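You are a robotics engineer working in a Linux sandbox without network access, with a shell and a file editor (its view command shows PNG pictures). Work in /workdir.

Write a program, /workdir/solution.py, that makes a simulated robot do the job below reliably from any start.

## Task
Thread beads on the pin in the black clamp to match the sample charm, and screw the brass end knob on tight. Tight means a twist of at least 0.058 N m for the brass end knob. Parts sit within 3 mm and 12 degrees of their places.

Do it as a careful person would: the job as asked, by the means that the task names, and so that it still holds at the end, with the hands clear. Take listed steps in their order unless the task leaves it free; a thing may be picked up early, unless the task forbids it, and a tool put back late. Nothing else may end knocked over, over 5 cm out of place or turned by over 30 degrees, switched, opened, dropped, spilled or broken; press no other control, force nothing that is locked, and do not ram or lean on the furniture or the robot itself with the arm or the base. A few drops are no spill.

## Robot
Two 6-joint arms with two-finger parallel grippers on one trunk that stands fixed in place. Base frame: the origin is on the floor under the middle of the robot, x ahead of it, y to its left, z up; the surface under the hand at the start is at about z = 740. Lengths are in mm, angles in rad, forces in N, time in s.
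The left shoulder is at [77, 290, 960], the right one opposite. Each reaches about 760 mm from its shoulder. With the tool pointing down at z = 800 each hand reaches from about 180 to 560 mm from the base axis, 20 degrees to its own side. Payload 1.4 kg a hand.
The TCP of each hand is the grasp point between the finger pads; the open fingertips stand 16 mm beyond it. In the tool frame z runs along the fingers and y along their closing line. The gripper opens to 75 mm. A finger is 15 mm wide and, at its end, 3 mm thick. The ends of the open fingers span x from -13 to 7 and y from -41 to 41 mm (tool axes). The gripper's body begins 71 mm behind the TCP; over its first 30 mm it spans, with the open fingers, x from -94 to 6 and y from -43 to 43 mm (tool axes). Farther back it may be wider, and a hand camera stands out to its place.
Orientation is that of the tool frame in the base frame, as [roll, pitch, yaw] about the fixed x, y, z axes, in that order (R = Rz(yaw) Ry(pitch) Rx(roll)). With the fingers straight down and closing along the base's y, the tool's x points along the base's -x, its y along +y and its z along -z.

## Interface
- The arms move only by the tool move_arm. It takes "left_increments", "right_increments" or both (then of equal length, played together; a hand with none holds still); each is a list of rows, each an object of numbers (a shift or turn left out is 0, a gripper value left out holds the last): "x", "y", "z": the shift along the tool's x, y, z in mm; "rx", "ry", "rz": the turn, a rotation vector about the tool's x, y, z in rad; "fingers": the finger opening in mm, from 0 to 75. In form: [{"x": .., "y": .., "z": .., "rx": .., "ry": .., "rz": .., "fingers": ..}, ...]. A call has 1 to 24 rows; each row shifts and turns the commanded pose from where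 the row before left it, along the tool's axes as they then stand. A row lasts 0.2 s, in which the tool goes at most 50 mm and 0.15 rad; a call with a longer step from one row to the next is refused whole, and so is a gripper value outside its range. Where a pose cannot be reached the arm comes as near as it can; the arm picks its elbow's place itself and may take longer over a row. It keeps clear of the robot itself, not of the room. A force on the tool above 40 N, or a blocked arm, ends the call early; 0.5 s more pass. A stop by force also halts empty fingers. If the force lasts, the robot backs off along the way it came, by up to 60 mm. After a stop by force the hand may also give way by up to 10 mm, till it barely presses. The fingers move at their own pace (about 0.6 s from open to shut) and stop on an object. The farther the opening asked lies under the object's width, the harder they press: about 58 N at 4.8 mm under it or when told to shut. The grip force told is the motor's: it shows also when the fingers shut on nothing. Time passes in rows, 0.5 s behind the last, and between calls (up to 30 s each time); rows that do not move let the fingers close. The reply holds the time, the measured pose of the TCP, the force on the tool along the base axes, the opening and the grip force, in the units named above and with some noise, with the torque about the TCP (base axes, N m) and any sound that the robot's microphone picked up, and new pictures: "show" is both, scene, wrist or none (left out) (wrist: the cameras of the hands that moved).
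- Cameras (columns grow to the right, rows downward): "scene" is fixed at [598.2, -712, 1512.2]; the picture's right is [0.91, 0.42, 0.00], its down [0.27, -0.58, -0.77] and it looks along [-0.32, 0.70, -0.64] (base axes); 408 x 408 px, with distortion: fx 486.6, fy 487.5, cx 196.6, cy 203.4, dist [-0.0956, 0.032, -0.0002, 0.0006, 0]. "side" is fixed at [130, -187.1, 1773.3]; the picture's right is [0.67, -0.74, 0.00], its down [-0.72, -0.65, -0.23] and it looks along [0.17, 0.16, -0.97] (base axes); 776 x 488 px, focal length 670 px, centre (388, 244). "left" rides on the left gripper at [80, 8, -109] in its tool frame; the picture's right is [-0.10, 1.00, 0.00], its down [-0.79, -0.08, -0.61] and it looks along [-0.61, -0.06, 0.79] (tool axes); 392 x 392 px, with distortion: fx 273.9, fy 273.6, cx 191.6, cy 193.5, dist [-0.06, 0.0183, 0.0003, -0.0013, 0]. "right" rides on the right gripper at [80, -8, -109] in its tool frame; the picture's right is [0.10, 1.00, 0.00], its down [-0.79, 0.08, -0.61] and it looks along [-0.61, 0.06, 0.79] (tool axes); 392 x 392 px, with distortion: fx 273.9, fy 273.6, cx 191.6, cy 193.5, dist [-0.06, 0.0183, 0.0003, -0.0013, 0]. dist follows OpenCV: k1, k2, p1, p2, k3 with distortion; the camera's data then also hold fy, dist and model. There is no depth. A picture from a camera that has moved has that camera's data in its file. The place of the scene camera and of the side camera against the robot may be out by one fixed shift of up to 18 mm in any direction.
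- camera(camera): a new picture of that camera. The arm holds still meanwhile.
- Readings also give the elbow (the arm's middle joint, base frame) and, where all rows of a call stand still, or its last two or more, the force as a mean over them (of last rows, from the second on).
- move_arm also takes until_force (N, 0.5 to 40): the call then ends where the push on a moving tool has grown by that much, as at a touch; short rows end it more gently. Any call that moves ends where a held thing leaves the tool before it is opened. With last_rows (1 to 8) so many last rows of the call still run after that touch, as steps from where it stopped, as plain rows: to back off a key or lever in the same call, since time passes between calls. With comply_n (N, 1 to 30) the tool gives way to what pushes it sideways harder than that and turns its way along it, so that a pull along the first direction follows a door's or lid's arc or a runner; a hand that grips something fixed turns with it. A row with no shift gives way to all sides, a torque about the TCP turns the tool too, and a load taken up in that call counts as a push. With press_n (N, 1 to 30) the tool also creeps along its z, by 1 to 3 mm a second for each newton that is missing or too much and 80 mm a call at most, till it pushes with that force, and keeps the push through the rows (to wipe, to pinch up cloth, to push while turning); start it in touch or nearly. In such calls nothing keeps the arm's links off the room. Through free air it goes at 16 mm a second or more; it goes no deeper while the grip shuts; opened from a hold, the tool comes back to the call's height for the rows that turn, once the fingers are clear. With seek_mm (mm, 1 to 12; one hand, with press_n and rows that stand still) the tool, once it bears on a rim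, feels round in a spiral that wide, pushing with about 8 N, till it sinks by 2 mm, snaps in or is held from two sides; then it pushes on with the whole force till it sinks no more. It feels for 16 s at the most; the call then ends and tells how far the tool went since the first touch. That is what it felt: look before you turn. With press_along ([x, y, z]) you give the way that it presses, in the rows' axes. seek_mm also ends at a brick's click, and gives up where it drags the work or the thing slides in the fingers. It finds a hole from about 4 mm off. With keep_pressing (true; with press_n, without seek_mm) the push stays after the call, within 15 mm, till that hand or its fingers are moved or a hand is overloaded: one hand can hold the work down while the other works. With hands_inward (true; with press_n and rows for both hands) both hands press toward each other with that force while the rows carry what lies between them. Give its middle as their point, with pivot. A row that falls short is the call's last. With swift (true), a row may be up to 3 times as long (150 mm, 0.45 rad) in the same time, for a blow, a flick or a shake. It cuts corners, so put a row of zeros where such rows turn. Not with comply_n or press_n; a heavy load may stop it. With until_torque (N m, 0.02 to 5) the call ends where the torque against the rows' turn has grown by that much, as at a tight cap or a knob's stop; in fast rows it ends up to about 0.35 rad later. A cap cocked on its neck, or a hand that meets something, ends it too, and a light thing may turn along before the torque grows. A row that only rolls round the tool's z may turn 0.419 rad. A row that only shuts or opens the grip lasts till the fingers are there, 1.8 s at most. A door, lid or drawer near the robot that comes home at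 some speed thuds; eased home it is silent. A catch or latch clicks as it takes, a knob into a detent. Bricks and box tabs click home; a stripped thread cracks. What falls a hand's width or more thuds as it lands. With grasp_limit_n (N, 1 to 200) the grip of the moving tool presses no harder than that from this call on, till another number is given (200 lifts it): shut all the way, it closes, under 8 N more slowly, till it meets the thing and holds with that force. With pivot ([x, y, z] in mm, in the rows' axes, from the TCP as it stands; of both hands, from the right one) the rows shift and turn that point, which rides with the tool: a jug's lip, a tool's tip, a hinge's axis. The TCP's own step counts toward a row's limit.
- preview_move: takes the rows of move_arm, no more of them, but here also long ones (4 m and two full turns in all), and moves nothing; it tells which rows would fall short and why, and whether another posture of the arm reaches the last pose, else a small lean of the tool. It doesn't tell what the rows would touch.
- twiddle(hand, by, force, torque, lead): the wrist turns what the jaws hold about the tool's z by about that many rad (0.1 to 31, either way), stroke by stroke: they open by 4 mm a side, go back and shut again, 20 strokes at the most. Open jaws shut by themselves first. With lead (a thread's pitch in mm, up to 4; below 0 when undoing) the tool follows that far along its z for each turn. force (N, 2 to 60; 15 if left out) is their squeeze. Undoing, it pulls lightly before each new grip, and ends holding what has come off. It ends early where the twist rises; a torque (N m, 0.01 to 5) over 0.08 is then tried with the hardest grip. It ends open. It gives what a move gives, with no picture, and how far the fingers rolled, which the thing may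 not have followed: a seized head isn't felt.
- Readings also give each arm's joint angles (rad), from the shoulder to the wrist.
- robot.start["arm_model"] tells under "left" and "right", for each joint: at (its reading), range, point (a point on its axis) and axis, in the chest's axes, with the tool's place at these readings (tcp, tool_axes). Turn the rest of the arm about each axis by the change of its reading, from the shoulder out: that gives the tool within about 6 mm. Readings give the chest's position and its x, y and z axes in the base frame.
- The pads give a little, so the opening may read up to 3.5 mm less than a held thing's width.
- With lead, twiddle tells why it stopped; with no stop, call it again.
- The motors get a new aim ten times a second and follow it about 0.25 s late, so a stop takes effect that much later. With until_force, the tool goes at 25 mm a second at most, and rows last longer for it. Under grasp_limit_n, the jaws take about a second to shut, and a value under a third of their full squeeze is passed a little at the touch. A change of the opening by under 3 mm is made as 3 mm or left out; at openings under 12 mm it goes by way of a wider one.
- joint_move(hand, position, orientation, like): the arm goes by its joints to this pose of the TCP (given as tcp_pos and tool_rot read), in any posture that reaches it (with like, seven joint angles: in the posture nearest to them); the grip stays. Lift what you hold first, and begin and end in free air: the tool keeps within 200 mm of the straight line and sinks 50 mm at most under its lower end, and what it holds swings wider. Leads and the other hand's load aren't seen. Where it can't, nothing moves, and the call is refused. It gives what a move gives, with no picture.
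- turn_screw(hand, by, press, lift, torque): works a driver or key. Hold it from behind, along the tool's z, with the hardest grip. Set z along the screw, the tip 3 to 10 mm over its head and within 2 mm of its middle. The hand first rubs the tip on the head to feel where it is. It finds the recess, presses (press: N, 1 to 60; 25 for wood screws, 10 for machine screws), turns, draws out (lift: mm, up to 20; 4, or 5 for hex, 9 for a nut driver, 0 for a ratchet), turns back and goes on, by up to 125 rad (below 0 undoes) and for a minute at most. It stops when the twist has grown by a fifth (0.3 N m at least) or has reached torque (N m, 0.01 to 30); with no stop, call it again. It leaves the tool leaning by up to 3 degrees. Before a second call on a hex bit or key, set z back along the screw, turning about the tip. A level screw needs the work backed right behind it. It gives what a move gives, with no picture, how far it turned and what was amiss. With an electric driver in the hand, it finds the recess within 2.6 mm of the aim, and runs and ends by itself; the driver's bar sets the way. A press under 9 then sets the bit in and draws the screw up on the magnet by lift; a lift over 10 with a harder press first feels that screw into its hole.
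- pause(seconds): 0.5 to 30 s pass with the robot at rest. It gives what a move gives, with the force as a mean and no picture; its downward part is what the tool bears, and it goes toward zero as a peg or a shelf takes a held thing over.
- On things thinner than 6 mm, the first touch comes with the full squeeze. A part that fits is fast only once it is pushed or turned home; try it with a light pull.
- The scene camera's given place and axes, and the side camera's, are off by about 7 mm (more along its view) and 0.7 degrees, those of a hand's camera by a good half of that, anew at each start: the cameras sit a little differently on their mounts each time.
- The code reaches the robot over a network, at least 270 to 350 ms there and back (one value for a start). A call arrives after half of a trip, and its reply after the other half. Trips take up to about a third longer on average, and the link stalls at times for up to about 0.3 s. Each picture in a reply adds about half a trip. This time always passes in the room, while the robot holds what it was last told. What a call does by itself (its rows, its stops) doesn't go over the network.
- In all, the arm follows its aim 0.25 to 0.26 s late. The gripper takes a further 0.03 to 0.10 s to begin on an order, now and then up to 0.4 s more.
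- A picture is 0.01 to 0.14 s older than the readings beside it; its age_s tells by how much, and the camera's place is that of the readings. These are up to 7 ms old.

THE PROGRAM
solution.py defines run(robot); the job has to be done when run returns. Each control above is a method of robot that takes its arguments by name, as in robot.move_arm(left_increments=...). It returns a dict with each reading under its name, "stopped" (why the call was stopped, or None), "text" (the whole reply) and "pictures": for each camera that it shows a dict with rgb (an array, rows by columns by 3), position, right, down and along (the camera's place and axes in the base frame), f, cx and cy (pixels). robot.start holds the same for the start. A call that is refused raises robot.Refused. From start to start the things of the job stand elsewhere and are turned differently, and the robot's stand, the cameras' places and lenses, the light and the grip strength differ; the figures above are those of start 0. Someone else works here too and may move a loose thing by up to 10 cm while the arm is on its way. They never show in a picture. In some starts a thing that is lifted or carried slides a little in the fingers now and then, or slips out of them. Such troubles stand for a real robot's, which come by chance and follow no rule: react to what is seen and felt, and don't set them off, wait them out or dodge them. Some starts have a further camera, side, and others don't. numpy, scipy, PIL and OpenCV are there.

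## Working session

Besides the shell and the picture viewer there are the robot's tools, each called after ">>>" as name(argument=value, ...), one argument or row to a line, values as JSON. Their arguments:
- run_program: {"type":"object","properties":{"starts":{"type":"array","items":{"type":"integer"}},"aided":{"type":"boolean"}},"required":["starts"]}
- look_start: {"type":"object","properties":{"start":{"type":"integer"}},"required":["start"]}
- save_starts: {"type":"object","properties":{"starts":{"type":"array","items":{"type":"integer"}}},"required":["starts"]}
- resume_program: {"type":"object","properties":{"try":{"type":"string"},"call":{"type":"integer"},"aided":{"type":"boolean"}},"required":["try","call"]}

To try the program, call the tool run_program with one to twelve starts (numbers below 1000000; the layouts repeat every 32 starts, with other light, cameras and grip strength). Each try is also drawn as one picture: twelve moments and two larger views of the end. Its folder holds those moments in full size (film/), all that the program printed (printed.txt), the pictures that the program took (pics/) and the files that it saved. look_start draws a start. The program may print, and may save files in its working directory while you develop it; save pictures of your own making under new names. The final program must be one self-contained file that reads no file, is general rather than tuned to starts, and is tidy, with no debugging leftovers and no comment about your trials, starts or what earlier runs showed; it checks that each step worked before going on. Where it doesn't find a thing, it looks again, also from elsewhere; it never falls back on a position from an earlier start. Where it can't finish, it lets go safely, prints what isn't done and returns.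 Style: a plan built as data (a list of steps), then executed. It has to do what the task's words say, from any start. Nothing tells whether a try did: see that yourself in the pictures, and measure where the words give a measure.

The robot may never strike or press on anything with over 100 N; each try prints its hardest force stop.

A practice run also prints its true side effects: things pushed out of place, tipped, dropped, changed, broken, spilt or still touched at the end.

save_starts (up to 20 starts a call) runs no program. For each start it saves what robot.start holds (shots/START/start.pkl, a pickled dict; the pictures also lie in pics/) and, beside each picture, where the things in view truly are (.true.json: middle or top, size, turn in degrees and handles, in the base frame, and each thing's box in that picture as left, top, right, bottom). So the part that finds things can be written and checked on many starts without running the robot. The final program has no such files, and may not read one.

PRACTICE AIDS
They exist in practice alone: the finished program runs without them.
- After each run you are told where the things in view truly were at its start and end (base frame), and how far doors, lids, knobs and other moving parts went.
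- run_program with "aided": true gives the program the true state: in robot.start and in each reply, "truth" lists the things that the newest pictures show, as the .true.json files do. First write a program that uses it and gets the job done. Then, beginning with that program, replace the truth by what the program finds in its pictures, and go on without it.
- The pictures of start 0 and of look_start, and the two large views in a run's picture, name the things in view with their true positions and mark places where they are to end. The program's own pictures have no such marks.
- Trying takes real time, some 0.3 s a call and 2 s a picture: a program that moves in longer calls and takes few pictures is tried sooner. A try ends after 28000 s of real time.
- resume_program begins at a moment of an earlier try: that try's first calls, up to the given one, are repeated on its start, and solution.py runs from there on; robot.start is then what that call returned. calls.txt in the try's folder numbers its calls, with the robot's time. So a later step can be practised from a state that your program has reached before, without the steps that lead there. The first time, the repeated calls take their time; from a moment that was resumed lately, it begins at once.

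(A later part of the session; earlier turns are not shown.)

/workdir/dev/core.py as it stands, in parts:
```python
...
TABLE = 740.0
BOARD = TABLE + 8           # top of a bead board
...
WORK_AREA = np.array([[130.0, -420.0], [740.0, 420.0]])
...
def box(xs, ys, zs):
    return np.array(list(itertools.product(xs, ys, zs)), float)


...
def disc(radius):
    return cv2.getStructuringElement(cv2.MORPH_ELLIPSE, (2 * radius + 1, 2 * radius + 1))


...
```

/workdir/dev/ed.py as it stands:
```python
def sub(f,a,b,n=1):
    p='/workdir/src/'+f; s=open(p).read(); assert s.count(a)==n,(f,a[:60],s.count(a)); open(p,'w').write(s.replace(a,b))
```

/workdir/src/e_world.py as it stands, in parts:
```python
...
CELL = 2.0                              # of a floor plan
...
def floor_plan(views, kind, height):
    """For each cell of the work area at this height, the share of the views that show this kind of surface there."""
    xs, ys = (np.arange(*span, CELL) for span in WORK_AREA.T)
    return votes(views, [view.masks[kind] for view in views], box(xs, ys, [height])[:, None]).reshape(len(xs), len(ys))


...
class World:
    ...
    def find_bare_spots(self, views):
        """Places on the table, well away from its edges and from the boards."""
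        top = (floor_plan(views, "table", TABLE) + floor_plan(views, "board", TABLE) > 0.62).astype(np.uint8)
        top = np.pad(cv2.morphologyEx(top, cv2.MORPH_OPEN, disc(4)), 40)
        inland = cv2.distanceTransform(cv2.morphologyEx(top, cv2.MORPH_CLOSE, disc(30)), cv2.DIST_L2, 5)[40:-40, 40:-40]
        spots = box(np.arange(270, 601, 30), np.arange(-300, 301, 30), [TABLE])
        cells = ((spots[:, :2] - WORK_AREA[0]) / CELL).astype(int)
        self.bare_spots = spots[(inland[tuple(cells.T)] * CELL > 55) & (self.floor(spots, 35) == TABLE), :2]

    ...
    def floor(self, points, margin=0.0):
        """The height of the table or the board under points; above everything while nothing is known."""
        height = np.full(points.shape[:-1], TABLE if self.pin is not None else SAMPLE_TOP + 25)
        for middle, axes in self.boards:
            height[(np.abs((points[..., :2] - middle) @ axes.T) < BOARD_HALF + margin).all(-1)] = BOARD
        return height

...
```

```bash
cd /workdir; cat dev/t94.py; cat dev/lint.sh; cat dev/full.py; cat dev/trial.py
```

```text
from off import *
import sys
ims=[]
for run in sys.argv[1:]:
    A,W,V,L=load(run); views=[v for v in V if v.tag.startswith('survey')]
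    xs,ys=np.arange(100,800,4.),np.arange(-450,450,4.)
    cells=C.box(xs,ys,[C.TABLE])[:,None]
    t=C.votes(views,[v.masks['table'] for v in views],cells).reshape(len(xs),len(ys))
    n=sum(C.sample(v.free,v.project(cells[:,0]),0) for v in views).reshape(len(xs),len(ys))
    im=np.dstack([t*255,t*255,np.clip(n*20,0,255)]).astype(np.uint8); im=cv2.resize(im,None,fx=2,fy=2)
    W.find_bare_spots(views)
    for x,y in W.bare_spots: cv2.circle(im,(int((y+450)/2),int((x-100)/2)),2,(255,0,0),-1)
    cv2.circle(im,(int((W.pin[1]+450)/2),int((W.pin[0]-100)/2)),5,(0,255,0),1)
    ims.append(im[::-1,::-1].copy())
mont(ims,3)
cd /workdir; python dev/build.py && python -m pyflakes dev/core.py 2>/dev/null || python -c "import sys; sys.path.insert(0,'dev'); import core"
"""the whole job with logging; aided only for the log"""
from trial import *
import os, re
KN='brass end knob'
def now(J): return max(a.reply['t'] for a in J.arms)
def run_logged(robot, extra=None, limit=5400):
    watchdog(limit); J=C.Job(robot); W=J.world; note(robot.start)
    def wrap(cls,name):
        f=getattr(cls,name)
        def g(*a,**k):
            d=' '.join(x if isinstance(x,str) else getattr(x,'name',None) or getattr(x,'colour','') for x in a[1:])
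            TAG[0]=name+' '+d; say('== %s %s t=%.0f pic=%d'%(name,d,now(J),len(LOG)))
            try: return f(*a,**k)
            except Exception as e:
                if not isinstance(e,C.Trouble): say(traceback.format_exc())
                raise
        setattr(cls,name,g)
    for n in 'get_ready survey read_sample make_way thread inspect put_down set_on_pin seat_knob surround check_charm clear_hands recover'.split(): wrap(C.Job,n)
    pick=C.Job.pick
    def pick_(s,g):
        TAG[0]='pick'; p=g.part
        near=min((t for n,t in TRUTH.items() if n.endswith('bead') or n==KN),key=lambda t:np.linalg.norm(t['centre']-p.middle),default=None)
        say('== pick',p.colour,p.shape.name,g.arm.name,np.degrees([g.yaw,g.pitch]),'open %.0f cost %.1f t=%.0f pic=%d'%(g.opening,g.cost,now(J),len(LOG)),p.middle,near and (near['name'],near['centre'],near['yaw'],near['tilt']))
        return pick(s,g)
    C.Job.pick=pick_
    sb=C.swing_back; last=[None]
    def swing_back(*a):
        sb(*a); t=tr(KN)
        if t: say(' true',t,None if last[0] is None else (last[0]-t[1]+30)%360-30); last[0]=t[1]
    C.swing_back=swing_back
    take=C.Arm.take
    def take_(s,reply,via=None):
        take(s,reply,via)
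        for l in reply['text'].split('\n'):
            if re.search('sound|crack|thud|click',l,re.I): say('SOUND',l)
        if reply['stopped']: say('STOPPED',s.name,reply['stopped'])
    C.Arm.take=take_
    try:
        undone=C.execute(J,C.preparation(J))
        say('world',W.pin,W.sample,tr('charm pin'),tr('sample charm'),len(W.boards),[(p.colour,p.middle[:2].round()) for p in W.parts])
        undone=undone or C.execute(J,C.assembly(J))
        print('undone',undone,'t=%.0f cpu=%.0f'%(now(J),time.process_time())); say('END',undone,now(J))
        if extra and not undone: extra(J)
    except BaseException as e: say(traceback.format_exc()); print(repr(e))
    save(pin=W.pin,sample=W.sample,boards=W.boards,truth=TRUTH,mounts={a.name:(a.camera_place,a.camera_axes) for a in J.arms})
def harder(J):
    knob=J.knob_on_pin(); st=J.surround(knob); say('idle',C.idle_twist(st,knob)); C.swing_back(st,knob,0)
    for f in (10,15,20,25,30,30,40,40,58,58):
        say('FORCE',f,C.turn_knob(st,knob,f)); C.swing_back(st,knob,0)
    J.clear_hands()
"""helpers for trials: logs the views for offline use"""
import core as C, numpy as np, pickle, time, traceback
from arm import watchdog
np.set_printoptions(precision=2,suppress=True,linewidth=200)
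LOG=[]; SHIFT=[]; JUMPS=[]; TAG=['']; TRUTH={}
_look=C.Arm.look
def note(r):
    for t in r.get('truth',[]): TRUTH[t['name']]=t
class _Tap:
    def __init__(s,robot): s.robot=robot
    def camera(s,**k):
        s.r=s.robot.camera(**k); return s.r
def look(self):
    robot=self.robot; self.robot=tap=_Tap(robot); old=self.joints
    try: v=_look(self)
    finally: self.robot=robot
    r=tap.r; note(r); v.index=len(LOG)+1
    SHIFT.append(C.forward(self.side,self.joints)[0]-C.forward(self.side,old)[0])
    LOG.append(dict(arm=self.name,joints=v.joints,opening=v.opening,errors=self.errors.copy(),tint=self.table_tint,tag=TAG[0],truth={t['name']:t for t in r.get('truth',[])},width=self.reading('width')))
    return v
C.Arm.look=look
def save(**k): pickle.dump(dict(views=LOG,**k),open('log.pkl','wb'))
SENT=[]
_send=C.Arm.send
def send(self,rows,via=None,**o):
    before=self.joints.copy(); t=self.reply['t']
    try: _send(self,rows,via,**o)
    finally: SENT.append(dict(arm=self.name,before=before,command=self.command.copy(),after=self.joints.copy(),rows=len(rows),tag=TAG[0],force=self.reply.get(self.name+'_mean force'),torque=self.reading('wrist_torque'),t=self.reply['t']))
C.Arm.send=send
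_jump=C.Arm.jump
def jump(self,joints):
    before=self.joints.copy(); t=self.reply['t']
    try: _jump(self,joints)
    except C.Trouble as e: say('JUMP refused',e); raise
    JUMPS.append(dict(arm=self.name,before=before,after=self.joints.copy(),dt=self.reply['t']-t,tag=TAG[0]))
C.Arm.jump=jump
def save(**k): pickle.dump(dict(views=LOG,sent=SENT,shift=SHIFT,jumps=JUMPS,**k),open('log.pkl','wb'))
import builtins
_out=open('say.txt','w')
def say(*a):
    print(*a,file=_out); _out.flush()
C.say=say
def tr(n):
    t=TRUTH.get(n); return t and (t['centre'],t['yaw'],t['tilt'])
def restore(J,run,**k):
    """take over what an earlier try had learnt"""
    L=pickle.load(open(f'/workdir/runs/{run}/log.pkl','rb')); W=J.world
    for a in J.arms:
        m=[v for v in L['views'] if v['arm']==a.name][-1]; a.errors=m['errors']; a.table_tint=m['tint']; a.opening=round(a.reading('width')); a.jump(a.joints)
    W.pin,W.sample,W.boards=L['pin'],L['sample'],L['boards']; TRUTH.update(L['truth'])
    off=np.r_[W.pin-TRUTH['charm pin']['centre'][:2],0]; P={}
    for n,t in TRUTH.items():
        if (n.endswith('bead') or 'knob' in n) and t['centre'][2]<770:
            P[n]=C.Part({'brass':'gold','yellow':'gold'}.get(n.split()[0],n.split()[0]),t['centre']+off); W.parts.append(P[n])
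    return P
```

```bash
cd /workdir/dev; python - <<'E'
from ed import sub
sub('e_world.py','''        top = (floor_plan(views, "table", TABLE) + floor_plan(views, "board", TABLE) > 0.62).astype(np.uint8)
        top = np.pad(cv2.morphologyEx(top, cv2.MORPH_OPEN, disc(4)), 40)
''','''        cells = box(*(np.arange(*span, CELL) for span in WORK_AREA.T), [TABLE])
        top = floor_plan(views, "table", TABLE) > 0.62
        top |= (self.floor(cells) == BOARD).reshape(top.shape)
        top = np.pad(cv2.morphologyEx(top.astype(np.uint8), cv2.MORPH_OPEN, disc(4)), 40)
''')
E
sh lint.sh; cd /workdir/dev; time python t94.py 024_start48 024_start82 024_start64 024_start47 023_start49 024_start53 024_start63 023_start55 023_start58
```

```text
real	0m28.388s
user	0m26.918s
sys	0m1.445s
```

View /workdir/dev/m.png

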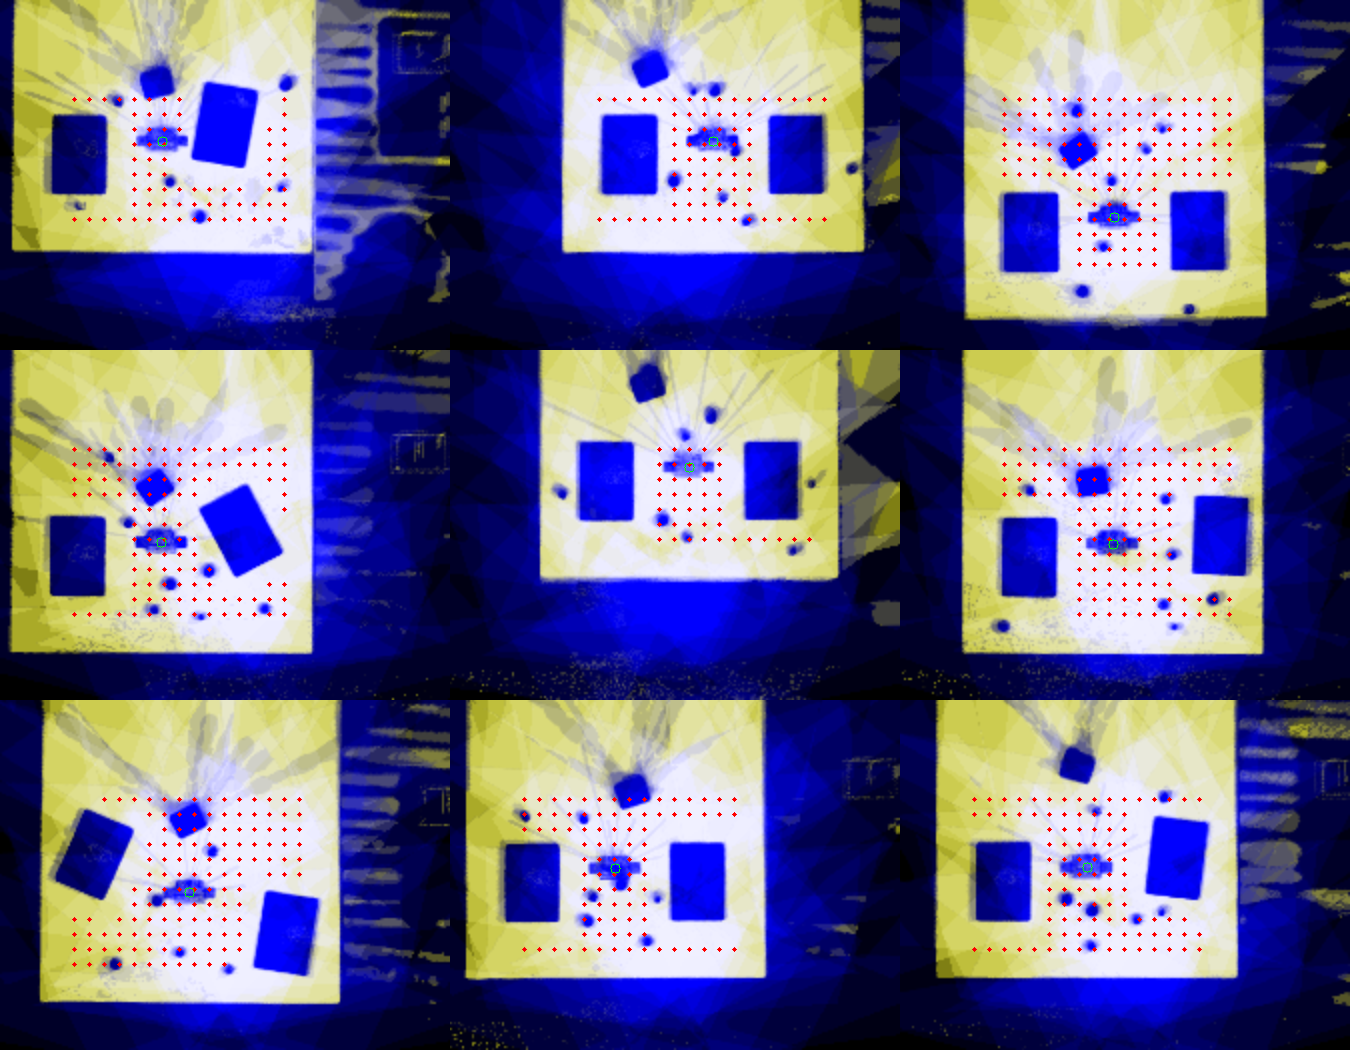

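```bash
cd /workdir/dev; nproc; for l in 16 17 18 5; do (timeout 500 python dry.py $l > /tmp/dry_$l.txt 2>&1 &) ; done; cd ..; cat src/a_head.py src/b_geom.py src/c_arm.py
```

```text
2
"""Thread beads on the clamped pin to match the sample charm and screw the end knob on tight.

Lengths are in mm, angles in rad, forces in N. Poses are true poses in the base frame:
each arm's readings are corrected by errors that it learns from its own camera.
"""
import itertools
from collections.abc import Callable
from contextlib import suppress
from copy import copy
from dataclasses import dataclass, field, replace
from functools import cached_property, lru_cache

import cv2
import numpy as np
from scipy.ndimage import map_coordinates
from scipy.optimize import least_squares
from scipy.spatial import ConvexHull
from scipy.spatial.transform import Rotation

deg = np.radians
UP = np.array([0.0, 0.0, 1.0])


class Trouble(Exception):
    """A step could not be done, or its check failed."""


class NoWay(Trouble):
    """An arm has no clear way to where it is wanted, and has not moved."""


class Missing(Trouble):
    """A part is not where it was seen."""
# ---------------------------------------------------------------- the things of the job

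TABLE = 740.0
BOARD = TABLE + 8           # top of a bead board
COLLAR = TABLE + 41.5       # where the first bead rests on the pin
PIN_TIP = TABLE + 160
SAMPLE_TOP = TABLE + 171
HOLE = 2.25                 # radius of a bead's hole
WORK_AREA = np.array([[130.0, -420.0], [740.0, 420.0]])


def ball(radius, low, high):
    heights = radius * np.sin(np.linspace(np.arcsin(low / radius), np.arcsin(high / radius), 13))
    return np.column_stack([np.sqrt(radius ** 2 - heights ** 2), heights])


@dataclass(frozen=True, eq=False)
class Shape:
    name: str
    width: float
    below: float                # from the middle down to the foot
    above: float
    profile: np.ndarray = None  # radius and height of a turned shape; None for the cube

    def reach(self, cosines):
        """How far a turned shape reaches from its middle in directions with these cosines to its axis."""
        known = np.sin(deg(np.arange(-90, 91, 2)))
        return np.interp(cosines, known, (np.column_stack([np.sqrt(1 - known ** 2), known]) @ self.profile.T).max(1))

    @cached_property
    def corners(self):
        """Points whose hull is the upright shape."""
        if self.profile is None:
            signs = np.array(list(itertools.product((-1, 1), repeat=3)))
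            return np.vstack([signs * (self.below - 1 + 0.9 * np.eye(3)[k]) for k in range(3)])
        return np.array([(r * np.cos(a), r * np.sin(a), z)
                         for r, z in self.profile for a in deg(np.arange(0, 360, 12))])


ROUND = Shape("round", 21, 9.5, 9.5, ball(10.35, -9.5, 9.5))
CUBE = Shape("cube", 16, 8, 8)
BARREL = Shape("barrel", 15, 11, 11, np.array([(7.2 - 2.3 * z * z, 10.8 * z) for z in np.linspace(-1, 1, 7)]))
KNOB = Shape("knob", 17, 8.3, 8.5, np.array([(3.6, -8.35), (5.5, -7.4), (7, -5.9), (8.2, -4), (8.6, -2.1), (8.6, 2.2),
                                             (8.2, 4), (7, 5.8), (5.2, 7.3), (3, 8.25), (0, 8.45)]))
BEAD_SHAPES = (ROUND, CUBE, BARREL)


# ---------------------------------------------------------------- the arms' geometry

SIDES = {"left": 1.0, "right": -1.0}
LINKS = (((0, 0, 0), 2), ((20, 0, 0), 1), ((0, 0, 264), 1), ((245, 0, 60), 1),
         ((0, 0, -74), 0), ((0, 0, 0), 2))     # offset to each joint, and its axis
WRIST_TO_TCP = np.array([44.0, 0.0, 166.3])
FINGERS_DOWN = np.diag([-1.0, 1.0, -1.0])
LOWEST = np.array([-2.583, -1.536, -1.03, -3.107, -1.536, -2.059])
HIGHEST = np.array([2.583, 2.059, 1.483, -0.035, 1.536, 2.059])
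BEAM_FRONT, BEAM_TOP = 160.0, 852.0             # the platform that carries the arms


def unit(vectors):
    return vectors / np.linalg.norm(vectors, axis=-1, keepdims=True)


def wrap(angle, period=2 * np.pi):
    return (angle + period / 2) % period - period / 2


def turn(axis, angle):
    """Rotation matrices about the x, y or z axis (0, 1, 2)."""
    matrix = np.zeros(np.shape(angle) + (3, 3))
    i, j = (axis + 1) % 3, (axis + 2) % 3
    matrix[..., axis, axis] = 1
    matrix[..., i, i] = matrix[..., j, j] = np.cos(angle)
    matrix[..., j, i] = np.sin(angle)
    matrix[..., i, j] = -np.sin(angle)
    return matrix


def aim(yaw, pitch):
    """Tool axes with a level closing line, the fingers leaning by pitch toward yaw."""
    return turn(2, yaw) @ turn(1, -np.asarray(pitch)) @ FINGERS_DOWN


def shoulder(side):
    return np.array([60.0, 300.0 * side, 960.0])


def chain(side, joints):
    """The places of the first five joints and of the motor that juts from the wrist, and the TCP's place and axes."""
    place, axes, places = shoulder(side), np.eye(3), []
    for (offset, axis), angle in zip(LINKS, np.moveaxis(joints, -1, 0)):
        place = place + axes @ np.array(offset, float)
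        places.append(place + (len(places) == 5) * 57 * axes[..., 0])
        axes = axes @ turn(axis, angle)
    axes = axes @ FINGERS_DOWN
    return places, place + axes @ WRIST_TO_TCP, axes


def forward(side, joints):
    return chain(side, joints)[1:]


def inverse(side, place, axes):
    """Joint angles for TCP poses; NaN where a pose is too far."""
    wrist = place - axes @ WRIST_TO_TCP - shoulder(side)
    swing = np.arctan2(wrist[..., 1], wrist[..., 0])
    rest = turn(2, -swing) @ axes @ FINGERS_DOWN
    nod = np.arctan2(rest[..., 0, 2], rest[..., 2, 2])
    out = np.hypot(wrist[..., 0], wrist[..., 1]) - 20 + 74 * np.sin(nod)
    up = wrist[..., 2] + 74 * np.cos(nod)
    upper, lower = 264.0, np.hypot(245, 60)
    cosine = (out ** 2 + up ** 2 - upper ** 2 - lower ** 2) / (2 * upper * lower)
    bend = np.arccos(np.where(np.abs(cosine) <= 1, cosine, np.nan))
    lean = np.arctan2(out, up) - np.arctan2(lower * np.sin(bend), upper + lower * np.cos(bend))
    elbow = bend - np.arctan2(245, 60)
    return np.stack([swing, lean, elbow, nod - lean - elbow,
                     -np.arcsin(np.clip(rest[..., 1, 2], -1, 1)),
                     np.arctan2(rest[..., 1, 0], rest[..., 1, 1])], -1)


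def sag(joints):
    """How much farther than their motors the arm's weight turns the links."""
    lean, elbow, nod, tilt = np.moveaxis(joints[..., 1:5], -1, 0)
    out = 0.264 * np.sin(lean) + 0.252 * np.cos(lean + elbow - 0.24) - 0.37
    none = np.zeros_like(out)
    return deg(np.stack([none, 1.82 * out, none + 0.3, -0.86 * np.sin(lean + elbow + nod), -0.57 * np.sin(tilt), none], -1))


def joint_room(joints):
    """The least angle left to a joint's limit; below zero where out of reach."""
    return np.nan_to_num(np.minimum(joints - LOWEST, HIGHEST - joints).min(-1), nan=-1.0)


def box(xs, ys, zs):
    return np.array(list(itertools.product(xs, ys, zs)), float)


@lru_cache(None)
def hand_pieces(opening):
    """The hand as convex pieces, each given by its corners in tool axes; the fingers first."""
    tip = [(7, 3, 16), (-6, 3, 16), (7, 14, -30), (-55, 20, -30)]
    root = [(7, 14, -30), (-55, 20, -30), (7, 33, -60), (-96, 33, -50), (7, 33, -71), (-96, 33, -71)]
    fingers = [np.array([(x, side * (opening / 2 + y), z) for x, thick, z in piece for y in (0, thick)])
               for piece in (tip, root) for side in (-1, 1)]
    return fingers + [box((-94, 7), (-45, 45), (-101, -58)),       # rails
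                      box((-78, -10), (-33, 33), (-195, -101)),    # motor and wrist
                      box((-10, 102), (-22, 22), (-140, -102))]    # camera on its stick


# ---------------------------------------------------------------- moving an arm

FRICTION = deg([0.33, 1.05, 1.05, 0.8, 0.8, 0.75])   # by this much a moving joint trails its aim
JERK = deg([0.08, 0.2, 0.5, 0.2, 0.2, 0.2])          # scatter of a joint's smallest steps
PLAY = deg([0.14, 0.05, 0.04, 0.03, 0.15, 0.10])     # slack between motor and link
PUSH = deg(2.4)                                       # a shoulder this far behind its aim is bearing on something
WIDE = 75.0


class Arm:
    """One arm, driven in joint space, with its friction fed forward."""

    def __init__(self, robot, name):
        self.robot, self.name, self.side = robot, name, SIDES[name]
        self.errors = np.zeros(15)   # joint offsets, base shift, camera turn, camera shift
        self.table_tint = None
        self.opening = WIDE
        self.play = np.zeros(6)
        self.joints = self.command = self.read_joints(robot.start)
        self.reply = robot.start
        (place, axes), picture = forward(self.side, self.joints), robot.start["pictures"][name]
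        self.camera_place, self.camera_axes = (picture["position"] - place) @ axes, axes.T @ picture_axes(picture)

    def read_joints(self, reply):
        axes = Rotation.from_euler("xyz", reply[f"{self.name}_tool_rot"]).as_matrix()
        return inverse(self.side, np.array(reply[f"{self.name}_tcp_pos"], float), axes)

    def reading(self, key):
        return self.reply[f"{self.name}_{key}"]

    def pose(self, joints=None):
        """The true TCP pose at these joint readings, or now."""
        joints = self.joints + self.play if joints is None else joints
        place, axes = forward(self.side, joints + sag(joints) + self.errors[:6])
        return place + self.errors[6:9], axes

    def point(self, held, joints=None):
        """Where a point given in tool axes truly is."""
        place, axes = self.pose(joints)
        return place + axes @ held

    def solve(self, point, axes, held=np.zeros(3)):
        """Joint readings that bring the tool point held to point."""
        joints = inverse(self.side, point - axes @ held - self.errors[6:9], axes) - self.errors[:6]
        return joints - sag(joints)

    def mount(self):
        """The camera's true place and axes in the tool frame."""
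        twist = Rotation.from_rotvec(self.errors[9:12] - deg([0.4, 0, 0])).as_matrix()
        return self.camera_place + self.errors[12:], self.camera_axes @ twist

    def camera(self, joints=None):
        place, axes = self.pose(joints)
        offset, twist = self.mount()
        return place + axes @ offset, axes @ twist

    def call(self, control, **arguments):
        try:
            return getattr(self.robot, control)(**arguments)
        except self.robot.Refused as refusal:
            raise Trouble(f"the {self.name} arm refused: {refusal}") from refusal

    def take(self, reply, via=None):
        """Note a reply's readings; via is a waypoint passed shortly before the end."""
        joints = self.read_joints(reply)
        for before, after in itertools.pairwise([self.joints, joints] if via is None else [self.joints, via, joints]):
            moved = np.sign(after - before) * np.maximum(np.abs(after - before) - deg(0.1), 0)
            self.play = np.clip(self.play - moved, -PLAY, PLAY)
        self.joints, self.reply = joints, reply

    def jump(self, joints):
        """Go by the robot's own joint move. That also fixes its aim, from which our reckoning drifts over many rows."""
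        place, axes = forward(self.side, joints)
        self.take(self.call("joint_move", hand=self.name, position=place.tolist(),
                            orientation=Rotation.from_matrix(axes).as_euler("xyz").tolist()))
        self.command = np.array(joints)

    def halt(self):
        """Make the aim the pose that the arm has got to."""
        self.take(self.call("pause", seconds=0.5))
        self.jump(self.joints)

    def rows(self, waypoints, step):
        """The rows that lead the aim through joint waypoints, at most step mm each."""
        rows = []
        for goal in waypoints:
            goal = np.clip(goal, LOWEST + 0.005, HIGHEST - 0.005)
            places, axes = forward(self.side, np.linspace(self.command, goal, 9))
            far = np.linalg.norm(np.diff(places, axis=0), axis=1).max() / step
            turned = Rotation.from_matrix(axes[:-1].swapaxes(1, 2) @ axes[1:]).magnitude().max() / 0.13
            count = max(1, int(np.ceil(8 * max(far, turned))))
            places, axes = forward(self.side, np.linspace(self.command, goal, count + 1))
            for i in range(count):
                shift = (places[i + 1] - places[i]) @ axes[i]
                twist = Rotation.from_matrix(axes[i].T @ axes[i + 1]).as_rotvec()
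                rows.append(dict(zip(("x", "y", "z", "rx", "ry", "rz"), [*shift.tolist(), *twist.tolist()])))
            self.command = goal
        return rows

    def send(self, rows, via=None, **options):
        for first in range(0, len(rows), 24):
            reply = self.call("move_arm", **{f"{self.name}_increments": rows[first:first + 24]}, **options)
            if reply["stopped"] or first + 24 >= len(rows):
                self.take(reply, via)
            if reply["stopped"]:
                self.jump(self.joints)
                raise Trouble(f"the {self.name} arm was stopped: {reply['stopped']}")
        if np.abs(self.command - self.joints).max() > deg(7):
            self.jump(self.joints)
            raise Trouble(f"the {self.name} arm did not get where it was sent")

    def follow(self, path, step=35.0, bias=0.0, lead=FRICTION, **options):
        """Run along joint waypoints, each joint led by its friction while it moves."""
        path = np.vstack([self.joints, path])
        aims = []
        for start, goal in itertools.pairwise(path):
            ahead = lead * np.clip((goal - start) / deg(0.25), -1, 1) + bias
            aims.append(goal + ahead)
        rows = self.rows(aims, step) + [{}, {}]
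        self.send(rows, via=path[-2] if len(path) > 3 else None, **options)

    def line(self, point, axes, held=np.zeros(3), step=20.0):
        """Carry the tool point held to point along a straight line."""
        start = self.point(held)
        count = int(np.linalg.norm(point - start) / step) + 1
        now = self.pose()[1]
        twist = Rotation.from_matrix(now.T @ axes).as_rotvec()
        shares = np.linspace(0, 1, count + 1)[1:, None]
        path = self.solve(start + shares * (point - start),
                          now @ Rotation.from_rotvec(shares * twist).as_matrix(), held)
        if joint_room(path).min() < 0:
            raise Trouble(f"the {self.name} arm cannot reach there")
        self.follow(path, step * 1.5)

    def slopes(self, held):
        """How the tool point held moves with each joint: 3 by 6, mm per rad."""
        return (self.point(held, self.joints + 1e-4 * np.eye(6)) - self.point(held, self.joints)).T / 1e-4

    def settle(self, point, held=np.zeros(3), within=(1.0, 1.0, 1.0), tries=8):
        """Creep up to point by as few joints as will do, for a joint that sticks does not stray.

        within is the error allowed along x, y and z, or a matrix that maps an error to its share of what is allowed.
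        """
        scale = np.diag(1 / np.array(within)) if np.ndim(within) == 1 else within
        last = np.zeros(6)
        for _ in range(tries):
            miss = scale @ (point - self.point(held))
            if np.linalg.norm(miss) < 1:
                return True
            step = fewest_joints(scale @ self.slopes(held), miss)
            way = np.sign(step)
            strain = np.where(way * last > 0, way * (self.command - self.joints), 0)
            goal = self.joints + step + way * np.clip(strain, 0.9 * FRICTION, 2.2 * FRICTION)
            self.send(self.rows(np.linspace(self.command, goal, 3)[1:], 20) + [{}, {}])
            last = way
        return np.linalg.norm(scale @ (point - self.point(held))) < 1

    def sink(self, depth, held):
        """Lower the tool point held by the shoulder alone, which leaves the other joints stuck where they are.

        It pushes with a few newtons at most; returns whether it got all the way.
        """
        goal, lead = self.point(held)[2] - depth, FRICTION[1]
        for _ in range(5):
            start, height, slope = self.joints, self.point(held)[2], self.slopes(held)[2, 1]
            step = min((goal - height) / slope + lead, PUSH + deg(0.3))
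            self.send(self.rows([start + step * np.eye(6)[1]], 5) + [{}, {}])
            lead, sunk = (self.command - self.joints)[1], height - self.point(held)[2]
            if height - sunk < goal + 1.2:
                return True
            skids = sunk < 0.6 and slope * (start - self.joints)[1] > 1.5
            if lead > PUSH or skids:
                break
        return False

    def sinking_way(self, held):
        """How the tool point held shifts for each mm that it sinks."""
        way = self.slopes(held)[:, 1]
        return -way / way[2]

    def fingers(self, opening, force=None):
        """Take the strain off the joints, then open or shut the grip; returns the opening that it gets to."""
        with suppress(Trouble):
            self.jump(self.joints)
        options = {} if force is None else {"grasp_limit_n": force}
        self.send(self.rows([self.joints], 30) + [{"fingers": opening}], **options)
        self.opening = opening or self.reading("width")
        return self.reading("width")

    def look(self):
        """A picture from the hand's camera, whose place also tells the joint readings anew."""
        picture = self.robot.camera(camera=self.name)["pictures"][self.name]
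        axes = picture_axes(picture) @ self.camera_axes.T
        self.joints = inverse(self.side, picture["position"] - axes @ self.camera_place, axes)
        return View(self, picture)


def picture_axes(picture):
    return Rotation.from_matrix(np.column_stack([picture[key] for key in ("right", "down", "along")])).as_matrix()


def fewest_joints(slopes, miss):
    """The joint step that best makes up miss, given each moving joint's jerk."""
    best, least = None, np.inf
    for count in (1, 2, 3):
        for chosen in map(list, itertools.combinations(range(6), count)):
            part = slopes[:, chosen]
            angles = np.linalg.solve(part.T @ part + np.eye(count) / deg(2.5) ** 2, part.T @ miss)
            cost = (np.sum((miss - part @ angles) ** 2) + np.sum((part * JERK[chosen]) ** 2) * 0.5
                    + np.sum((angles / deg(2.5)) ** 2))
            if cost < least:
                best, least = np.zeros(6), cost
                best[chosen] = angles
    return best
```

```bash
cd /workdir; cat src/g_plan.py
```

```text
# ---------------------------------------------------------------- choosing how to hold a part

HOVER = 35.0                                  # over a part on the table, or over the pin
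PITCHES = deg(np.arange(-32, 49, 4))
WATCH = deg(137)                              # the best angle between the two hands' lines of sight at the pin
STEEPEST = deg(6)                             # with less pitch, a held part hides the pin from the hand's camera
RIGHTING = deg(18)                            # a part that is put down less tilted than this stands up
KNOB_HOLD = np.array([1.5, 0.0, 9.5])         # where the knob lies between the fingers that turn it
KNOB_OPENING = 34.0
CROWDED = 3.0                                 # how much of the margin round things may be given up as a last resort


@dataclass(eq=False)
class Grip:
    """A way to take a part; once it is taken, how it sits in the hand."""
    arm: Arm
    part: Part
    yaw: float
    pitch: float
    held: np.ndarray        # the part's middle, in tool axes
    opening: float
    cost: float

    @property
    def axes(self):
        return aim(self.yaw, self.pitch)

    @cached_property
    def part_axes(self):
        """The part's axes in the tool frame."""
        return self.axes.T @ self.part.axes

    @property
    def mouth(self):
        """The lower end of an upright part's hole, in tool axes."""
        return self.held - self.part.shape.below * self.part_axes[:, 2]


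def rest_height(shape, axes):
    """How high a shape's middle lies when it rests turned like this."""
    return -(shape.corners @ axes[2]).min()


def hold_point(height, pitch):
    """Where between the pads to hold a middle that lies this high, so that the fingertips just clear the ground."""
    across = 1.5 + np.sin(pitch)
    corner = np.maximum((7 - across) * np.sin(pitch), (-6 - across) * np.sin(pitch))
    deep = np.maximum(16 - (height - 2.2 - corner) / np.cos(pitch), 9.5)
    return np.stack([across, np.zeros_like(across), deep], -1)


def pose_cost(world, arm, middles, axes, held, opening, without, rises):
    """What speaks against holding tool points held at middles and at rises over them; infinite where it can't be done."""
    places = middles - np.einsum("nij,nj->ni", axes, np.broadcast_to(held, (len(axes), 3)))
    stack = np.array([arm.solve(places + rise * UP, axes) for rise in rises])
    limit = joint_room(stack).min(0)
    room = np.full(len(axes), -np.inf)
    able = limit > deg(3)
    if able.any():
        without = (*without, world.other(arm))
        room[able] = np.min([world.clearance(arm, joints[able], opening, without, graze=True) for joints in stack], axis=0)
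    cramp = 7 * np.exp(-room.clip(-CROWDED) / 5) + 20 * (room < 0)
    cost = cramp + 3 * np.exp(-limit.clip(0) / deg(6)) + 0.5 * (stack[0, :, 4:] ** 2).sum(1)
    return np.where(room > -CROWDED, cost, np.inf)


def grips(world, arm, part, askew=False):
    """All ways in which the arm can take the part: with the closing line square to its hole, unless askew will do."""
    if part.shape is CUBE:
        side = part.axes[:, np.abs(part.axes[2]).argmin()]
        yaws = np.arctan2(side[1], side[0]) + deg(np.add.outer([0, 90, 180, 270], [0, -14, 14][:1 + 2 * askew]).ravel())
    elif part.is_upright:
        yaws = deg(np.arange(-180, 180, 5))
    else:
        turns = np.arange(0, 360, 10) if askew and part.shape is not BARREL else np.add.outer([0, 180], [0, -10, 10]).ravel()
        yaws = np.arctan2(part.axes[1, 2], part.axes[0, 2]) + deg(turns)
    yaws, pitches, _ = box(yaws, PITCHES, [0]).T
    height = rest_height(part.shape, part.axes)
    middle = np.r_[part.middle[:2], world.floor(part.middle[None])[0] + height]
    held = hold_point(height, pitches)
    doubt = sum(3 * np.exp(-(wrap(yaws - old.yaw) / deg(25)) ** 2 - ((pitches - old.pitch) / deg(20)) ** 2)
                for old in part.tried if old.arm is arm)
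    found, axes = [], aim(yaws, pitches)
    for rise in (0, HOVER):
        joints = arm.solve(middle + rise * UP - np.einsum("nij,nj->ni", axes, held), axes)
        doubt = doubt + 20 * ~world.in_sight(arm, joints, middle, (part, world.other(arm)))
    for spare, penalty in ((14, 0), (8, 1.5)):
        opening = part.shape.width + spare
        costs = pose_cost(world, arm, middle, axes, held, opening, (part,), (0, 15, HOVER))
        costs = costs + penalty + doubt + 0.3 * (held[:, 2] - 9.5)
        found += [Grip(arm, part, yaws[i], pitches[i], held[i], opening, costs[i]) for i in np.flatnonzero(costs < np.inf)]
    return found


def pin_yaw(world, arm, shape, pitch, held):
    """The best yaw at which to hold a part over the pin, across the other hand's line of sight, and its cost."""
    wish = (heading(arm, world.pin) + heading(world.other(arm), world.pin)) / 2 - arm.side * WATCH / 2
    yaws = wish + deg(np.arange(-60, 61, 10))
    middle = np.r_[world.pin, PIN_TIP + shape.below]
    costs = pose_cost(world, arm, middle, aim(yaws, pitch), held, shape.width + 14, ("pin",), (0, HOVER, -20))
    behind = (world.sample - world.pin) @ turn(2, yaws)[:, :2, :2]
    costs = costs + 2 * ((behind[:, 0] > 0) & (np.abs(behind[:, 1]) < 40))
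    costs = costs + ((yaws - wish) / deg(25)) ** 2 + ((pitch - deg(20)) / deg(25)) ** 2
    return yaws[costs.argmin()], costs.min() if pitch > STEEPEST else np.inf


def grip_for_pin(world, part):
    """The best grip of an upright part with which it can also be set on the pin; None unless it is among the easier ones."""
    options = sorted((grip for arm in world.arms for grip in grips(world, arm, part)), key=lambda grip: grip.cost)
    best, least, at_pin = None, np.inf, {}
    for grip in itertools.takewhile(lambda grip: grip.cost < options[0].cost + 4, options):
        if (grip.arm, grip.pitch) not in at_pin:
            at_pin[grip.arm, grip.pitch] = pin_yaw(world, grip.arm, part.shape, grip.pitch, grip.held)[1]
        if grip.cost + at_pin[grip.arm, grip.pitch] < least:
            best, least = grip, grip.cost + at_pin[grip.arm, grip.pitch]
    return best


def is_barred(world, part):
    """Whether a full pin would make a part much harder to take than it is now."""
    full = copy(world)
    full.stack_top = PIN_TIP - 8
    now, later = (min((grip.cost for arm in world.arms for grip in grips(state, arm, part, askew=True)), default=np.inf)
                  for state in (world, full))
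    return later > now + 3


@dataclass
class Berth:
    """Where on the table, and with the hand turned how, a held part is put down."""
    spot: np.ndarray
    yaw: float
    pitch: float
    cost: float


def berths(world, part):
    """For each arm and pitch, the best berths: for a part that will stand, and for one that must be tipped further.

    From the first the pin is easy to reach; at the second the hand can also take the opposite pitch.
    """
    spots, shape, swings = world.free_spots(part), part.shape, deg(np.arange(-60, 61, 30))
    if not len(spots):
        raise Trouble("the table has no free spot")
    middles = np.repeat(np.c_[spots, np.full(len(spots), TABLE + shape.below)], len(swings), axis=0)
    yaws = {arm: heading(arm, middles.T) + np.tile(swings, len(spots)) for arm in world.arms}
    costs, onward, found = {}, 30.0, {}
    for arm, pitch in itertools.product(world.arms, PITCHES):
        held = hold_point(shape.below, pitch)
        costs[arm, pitch] = pose_cost(world, arm, middles, aim(yaws[arm], pitch), held, shape.width + 14, (part,), (0, HOVER))
        again = np.sort(costs[arm, pitch].reshape(len(spots), -1))[:, 1]
        onward = np.minimum(onward, again + pin_yaw(world, arm, shape, pitch, held)[1])
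    for (arm, pitch), cost in costs.items():
        both_ways = (costs[arm, PITCHES[1]] + costs[arm, PITCHES[-1]]).clip(max=30)
        found[arm, pitch] = [Berth(middles[total.argmin(), :2], yaws[arm][total.argmin()], pitch, total.min())
                             for total in (cost + np.repeat(onward, len(swings)), cost + both_ways)]
    return found


def best_berth(grip, options):
    """The berth that leaves the gripped part the most upright, and what speaks against it."""
    rises = aim(0, PITCHES)[:, 2] @ grip.part_axes[:, 2]
    tilts = np.arccos(np.clip(rises if grip.part.shape is KNOB else np.abs(rises), -1, 1))
    chosen = [options[grip.arm, pitch][int(tilt > RIGHTING)] for pitch, tilt in zip(PITCHES, tilts)]
    costs = np.array([berth.cost for berth in chosen]) + tilts / deg(5) + 8 * (tilts > RIGHTING)
    return chosen[costs.argmin()], costs.min()


def grip_for_table(world, part):
    """The best grip with which to stand a part up, or to bring it nearer to hand."""
    options = berths(world, part)
    costs = {grip: 2 * grip.cost + best_berth(grip, options)[1] for arm in world.arms for grip in grips(world, arm, part, askew=True)}
    if min(costs.values(), default=np.inf) == np.inf:
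        raise Trouble(f"neither hand can take the {part.colour} part where it lies")
    return min(costs, key=costs.get)


@dataclass
class Stroke:
    """How an arm turns the knob on the pin: clockwise from one yaw to the other."""
    arm: Arm
    pitch: float
    start: float
    end: float


def best_stroke(world):
    """The longest easy stroke. At a pitch near 15 degrees the wrist stays over the pin and the big joints rest."""
    best, least = None, np.inf
    for arm, pitch in itertools.product(world.arms, deg(np.arange(10, 51, 5))):
        yaws = heading(arm, world.pin) + deg(np.arange(90, -91, -5))
        costs = pose_cost(world, arm, np.r_[world.pin, PIN_TIP], aim(yaws, pitch), KNOB_HOLD, KNOB_OPENING, ("pin",), (-2, 25))
        for first, last in itertools.combinations(range(len(yaws)), 2):
            span = yaws[first] - yaws[last]
            cost = costs[first:last + 1].max() + deg(500) / min(span, deg(150)) + abs(pitch - deg(15)) / deg(10)
            if cost < least:
                best, least = Stroke(arm, pitch, yaws[first], yaws[last]), cost
    if best is None or best.start - best.end < deg(30):
        raise Trouble("neither hand can turn the knob where the pin stands")
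    return best
```

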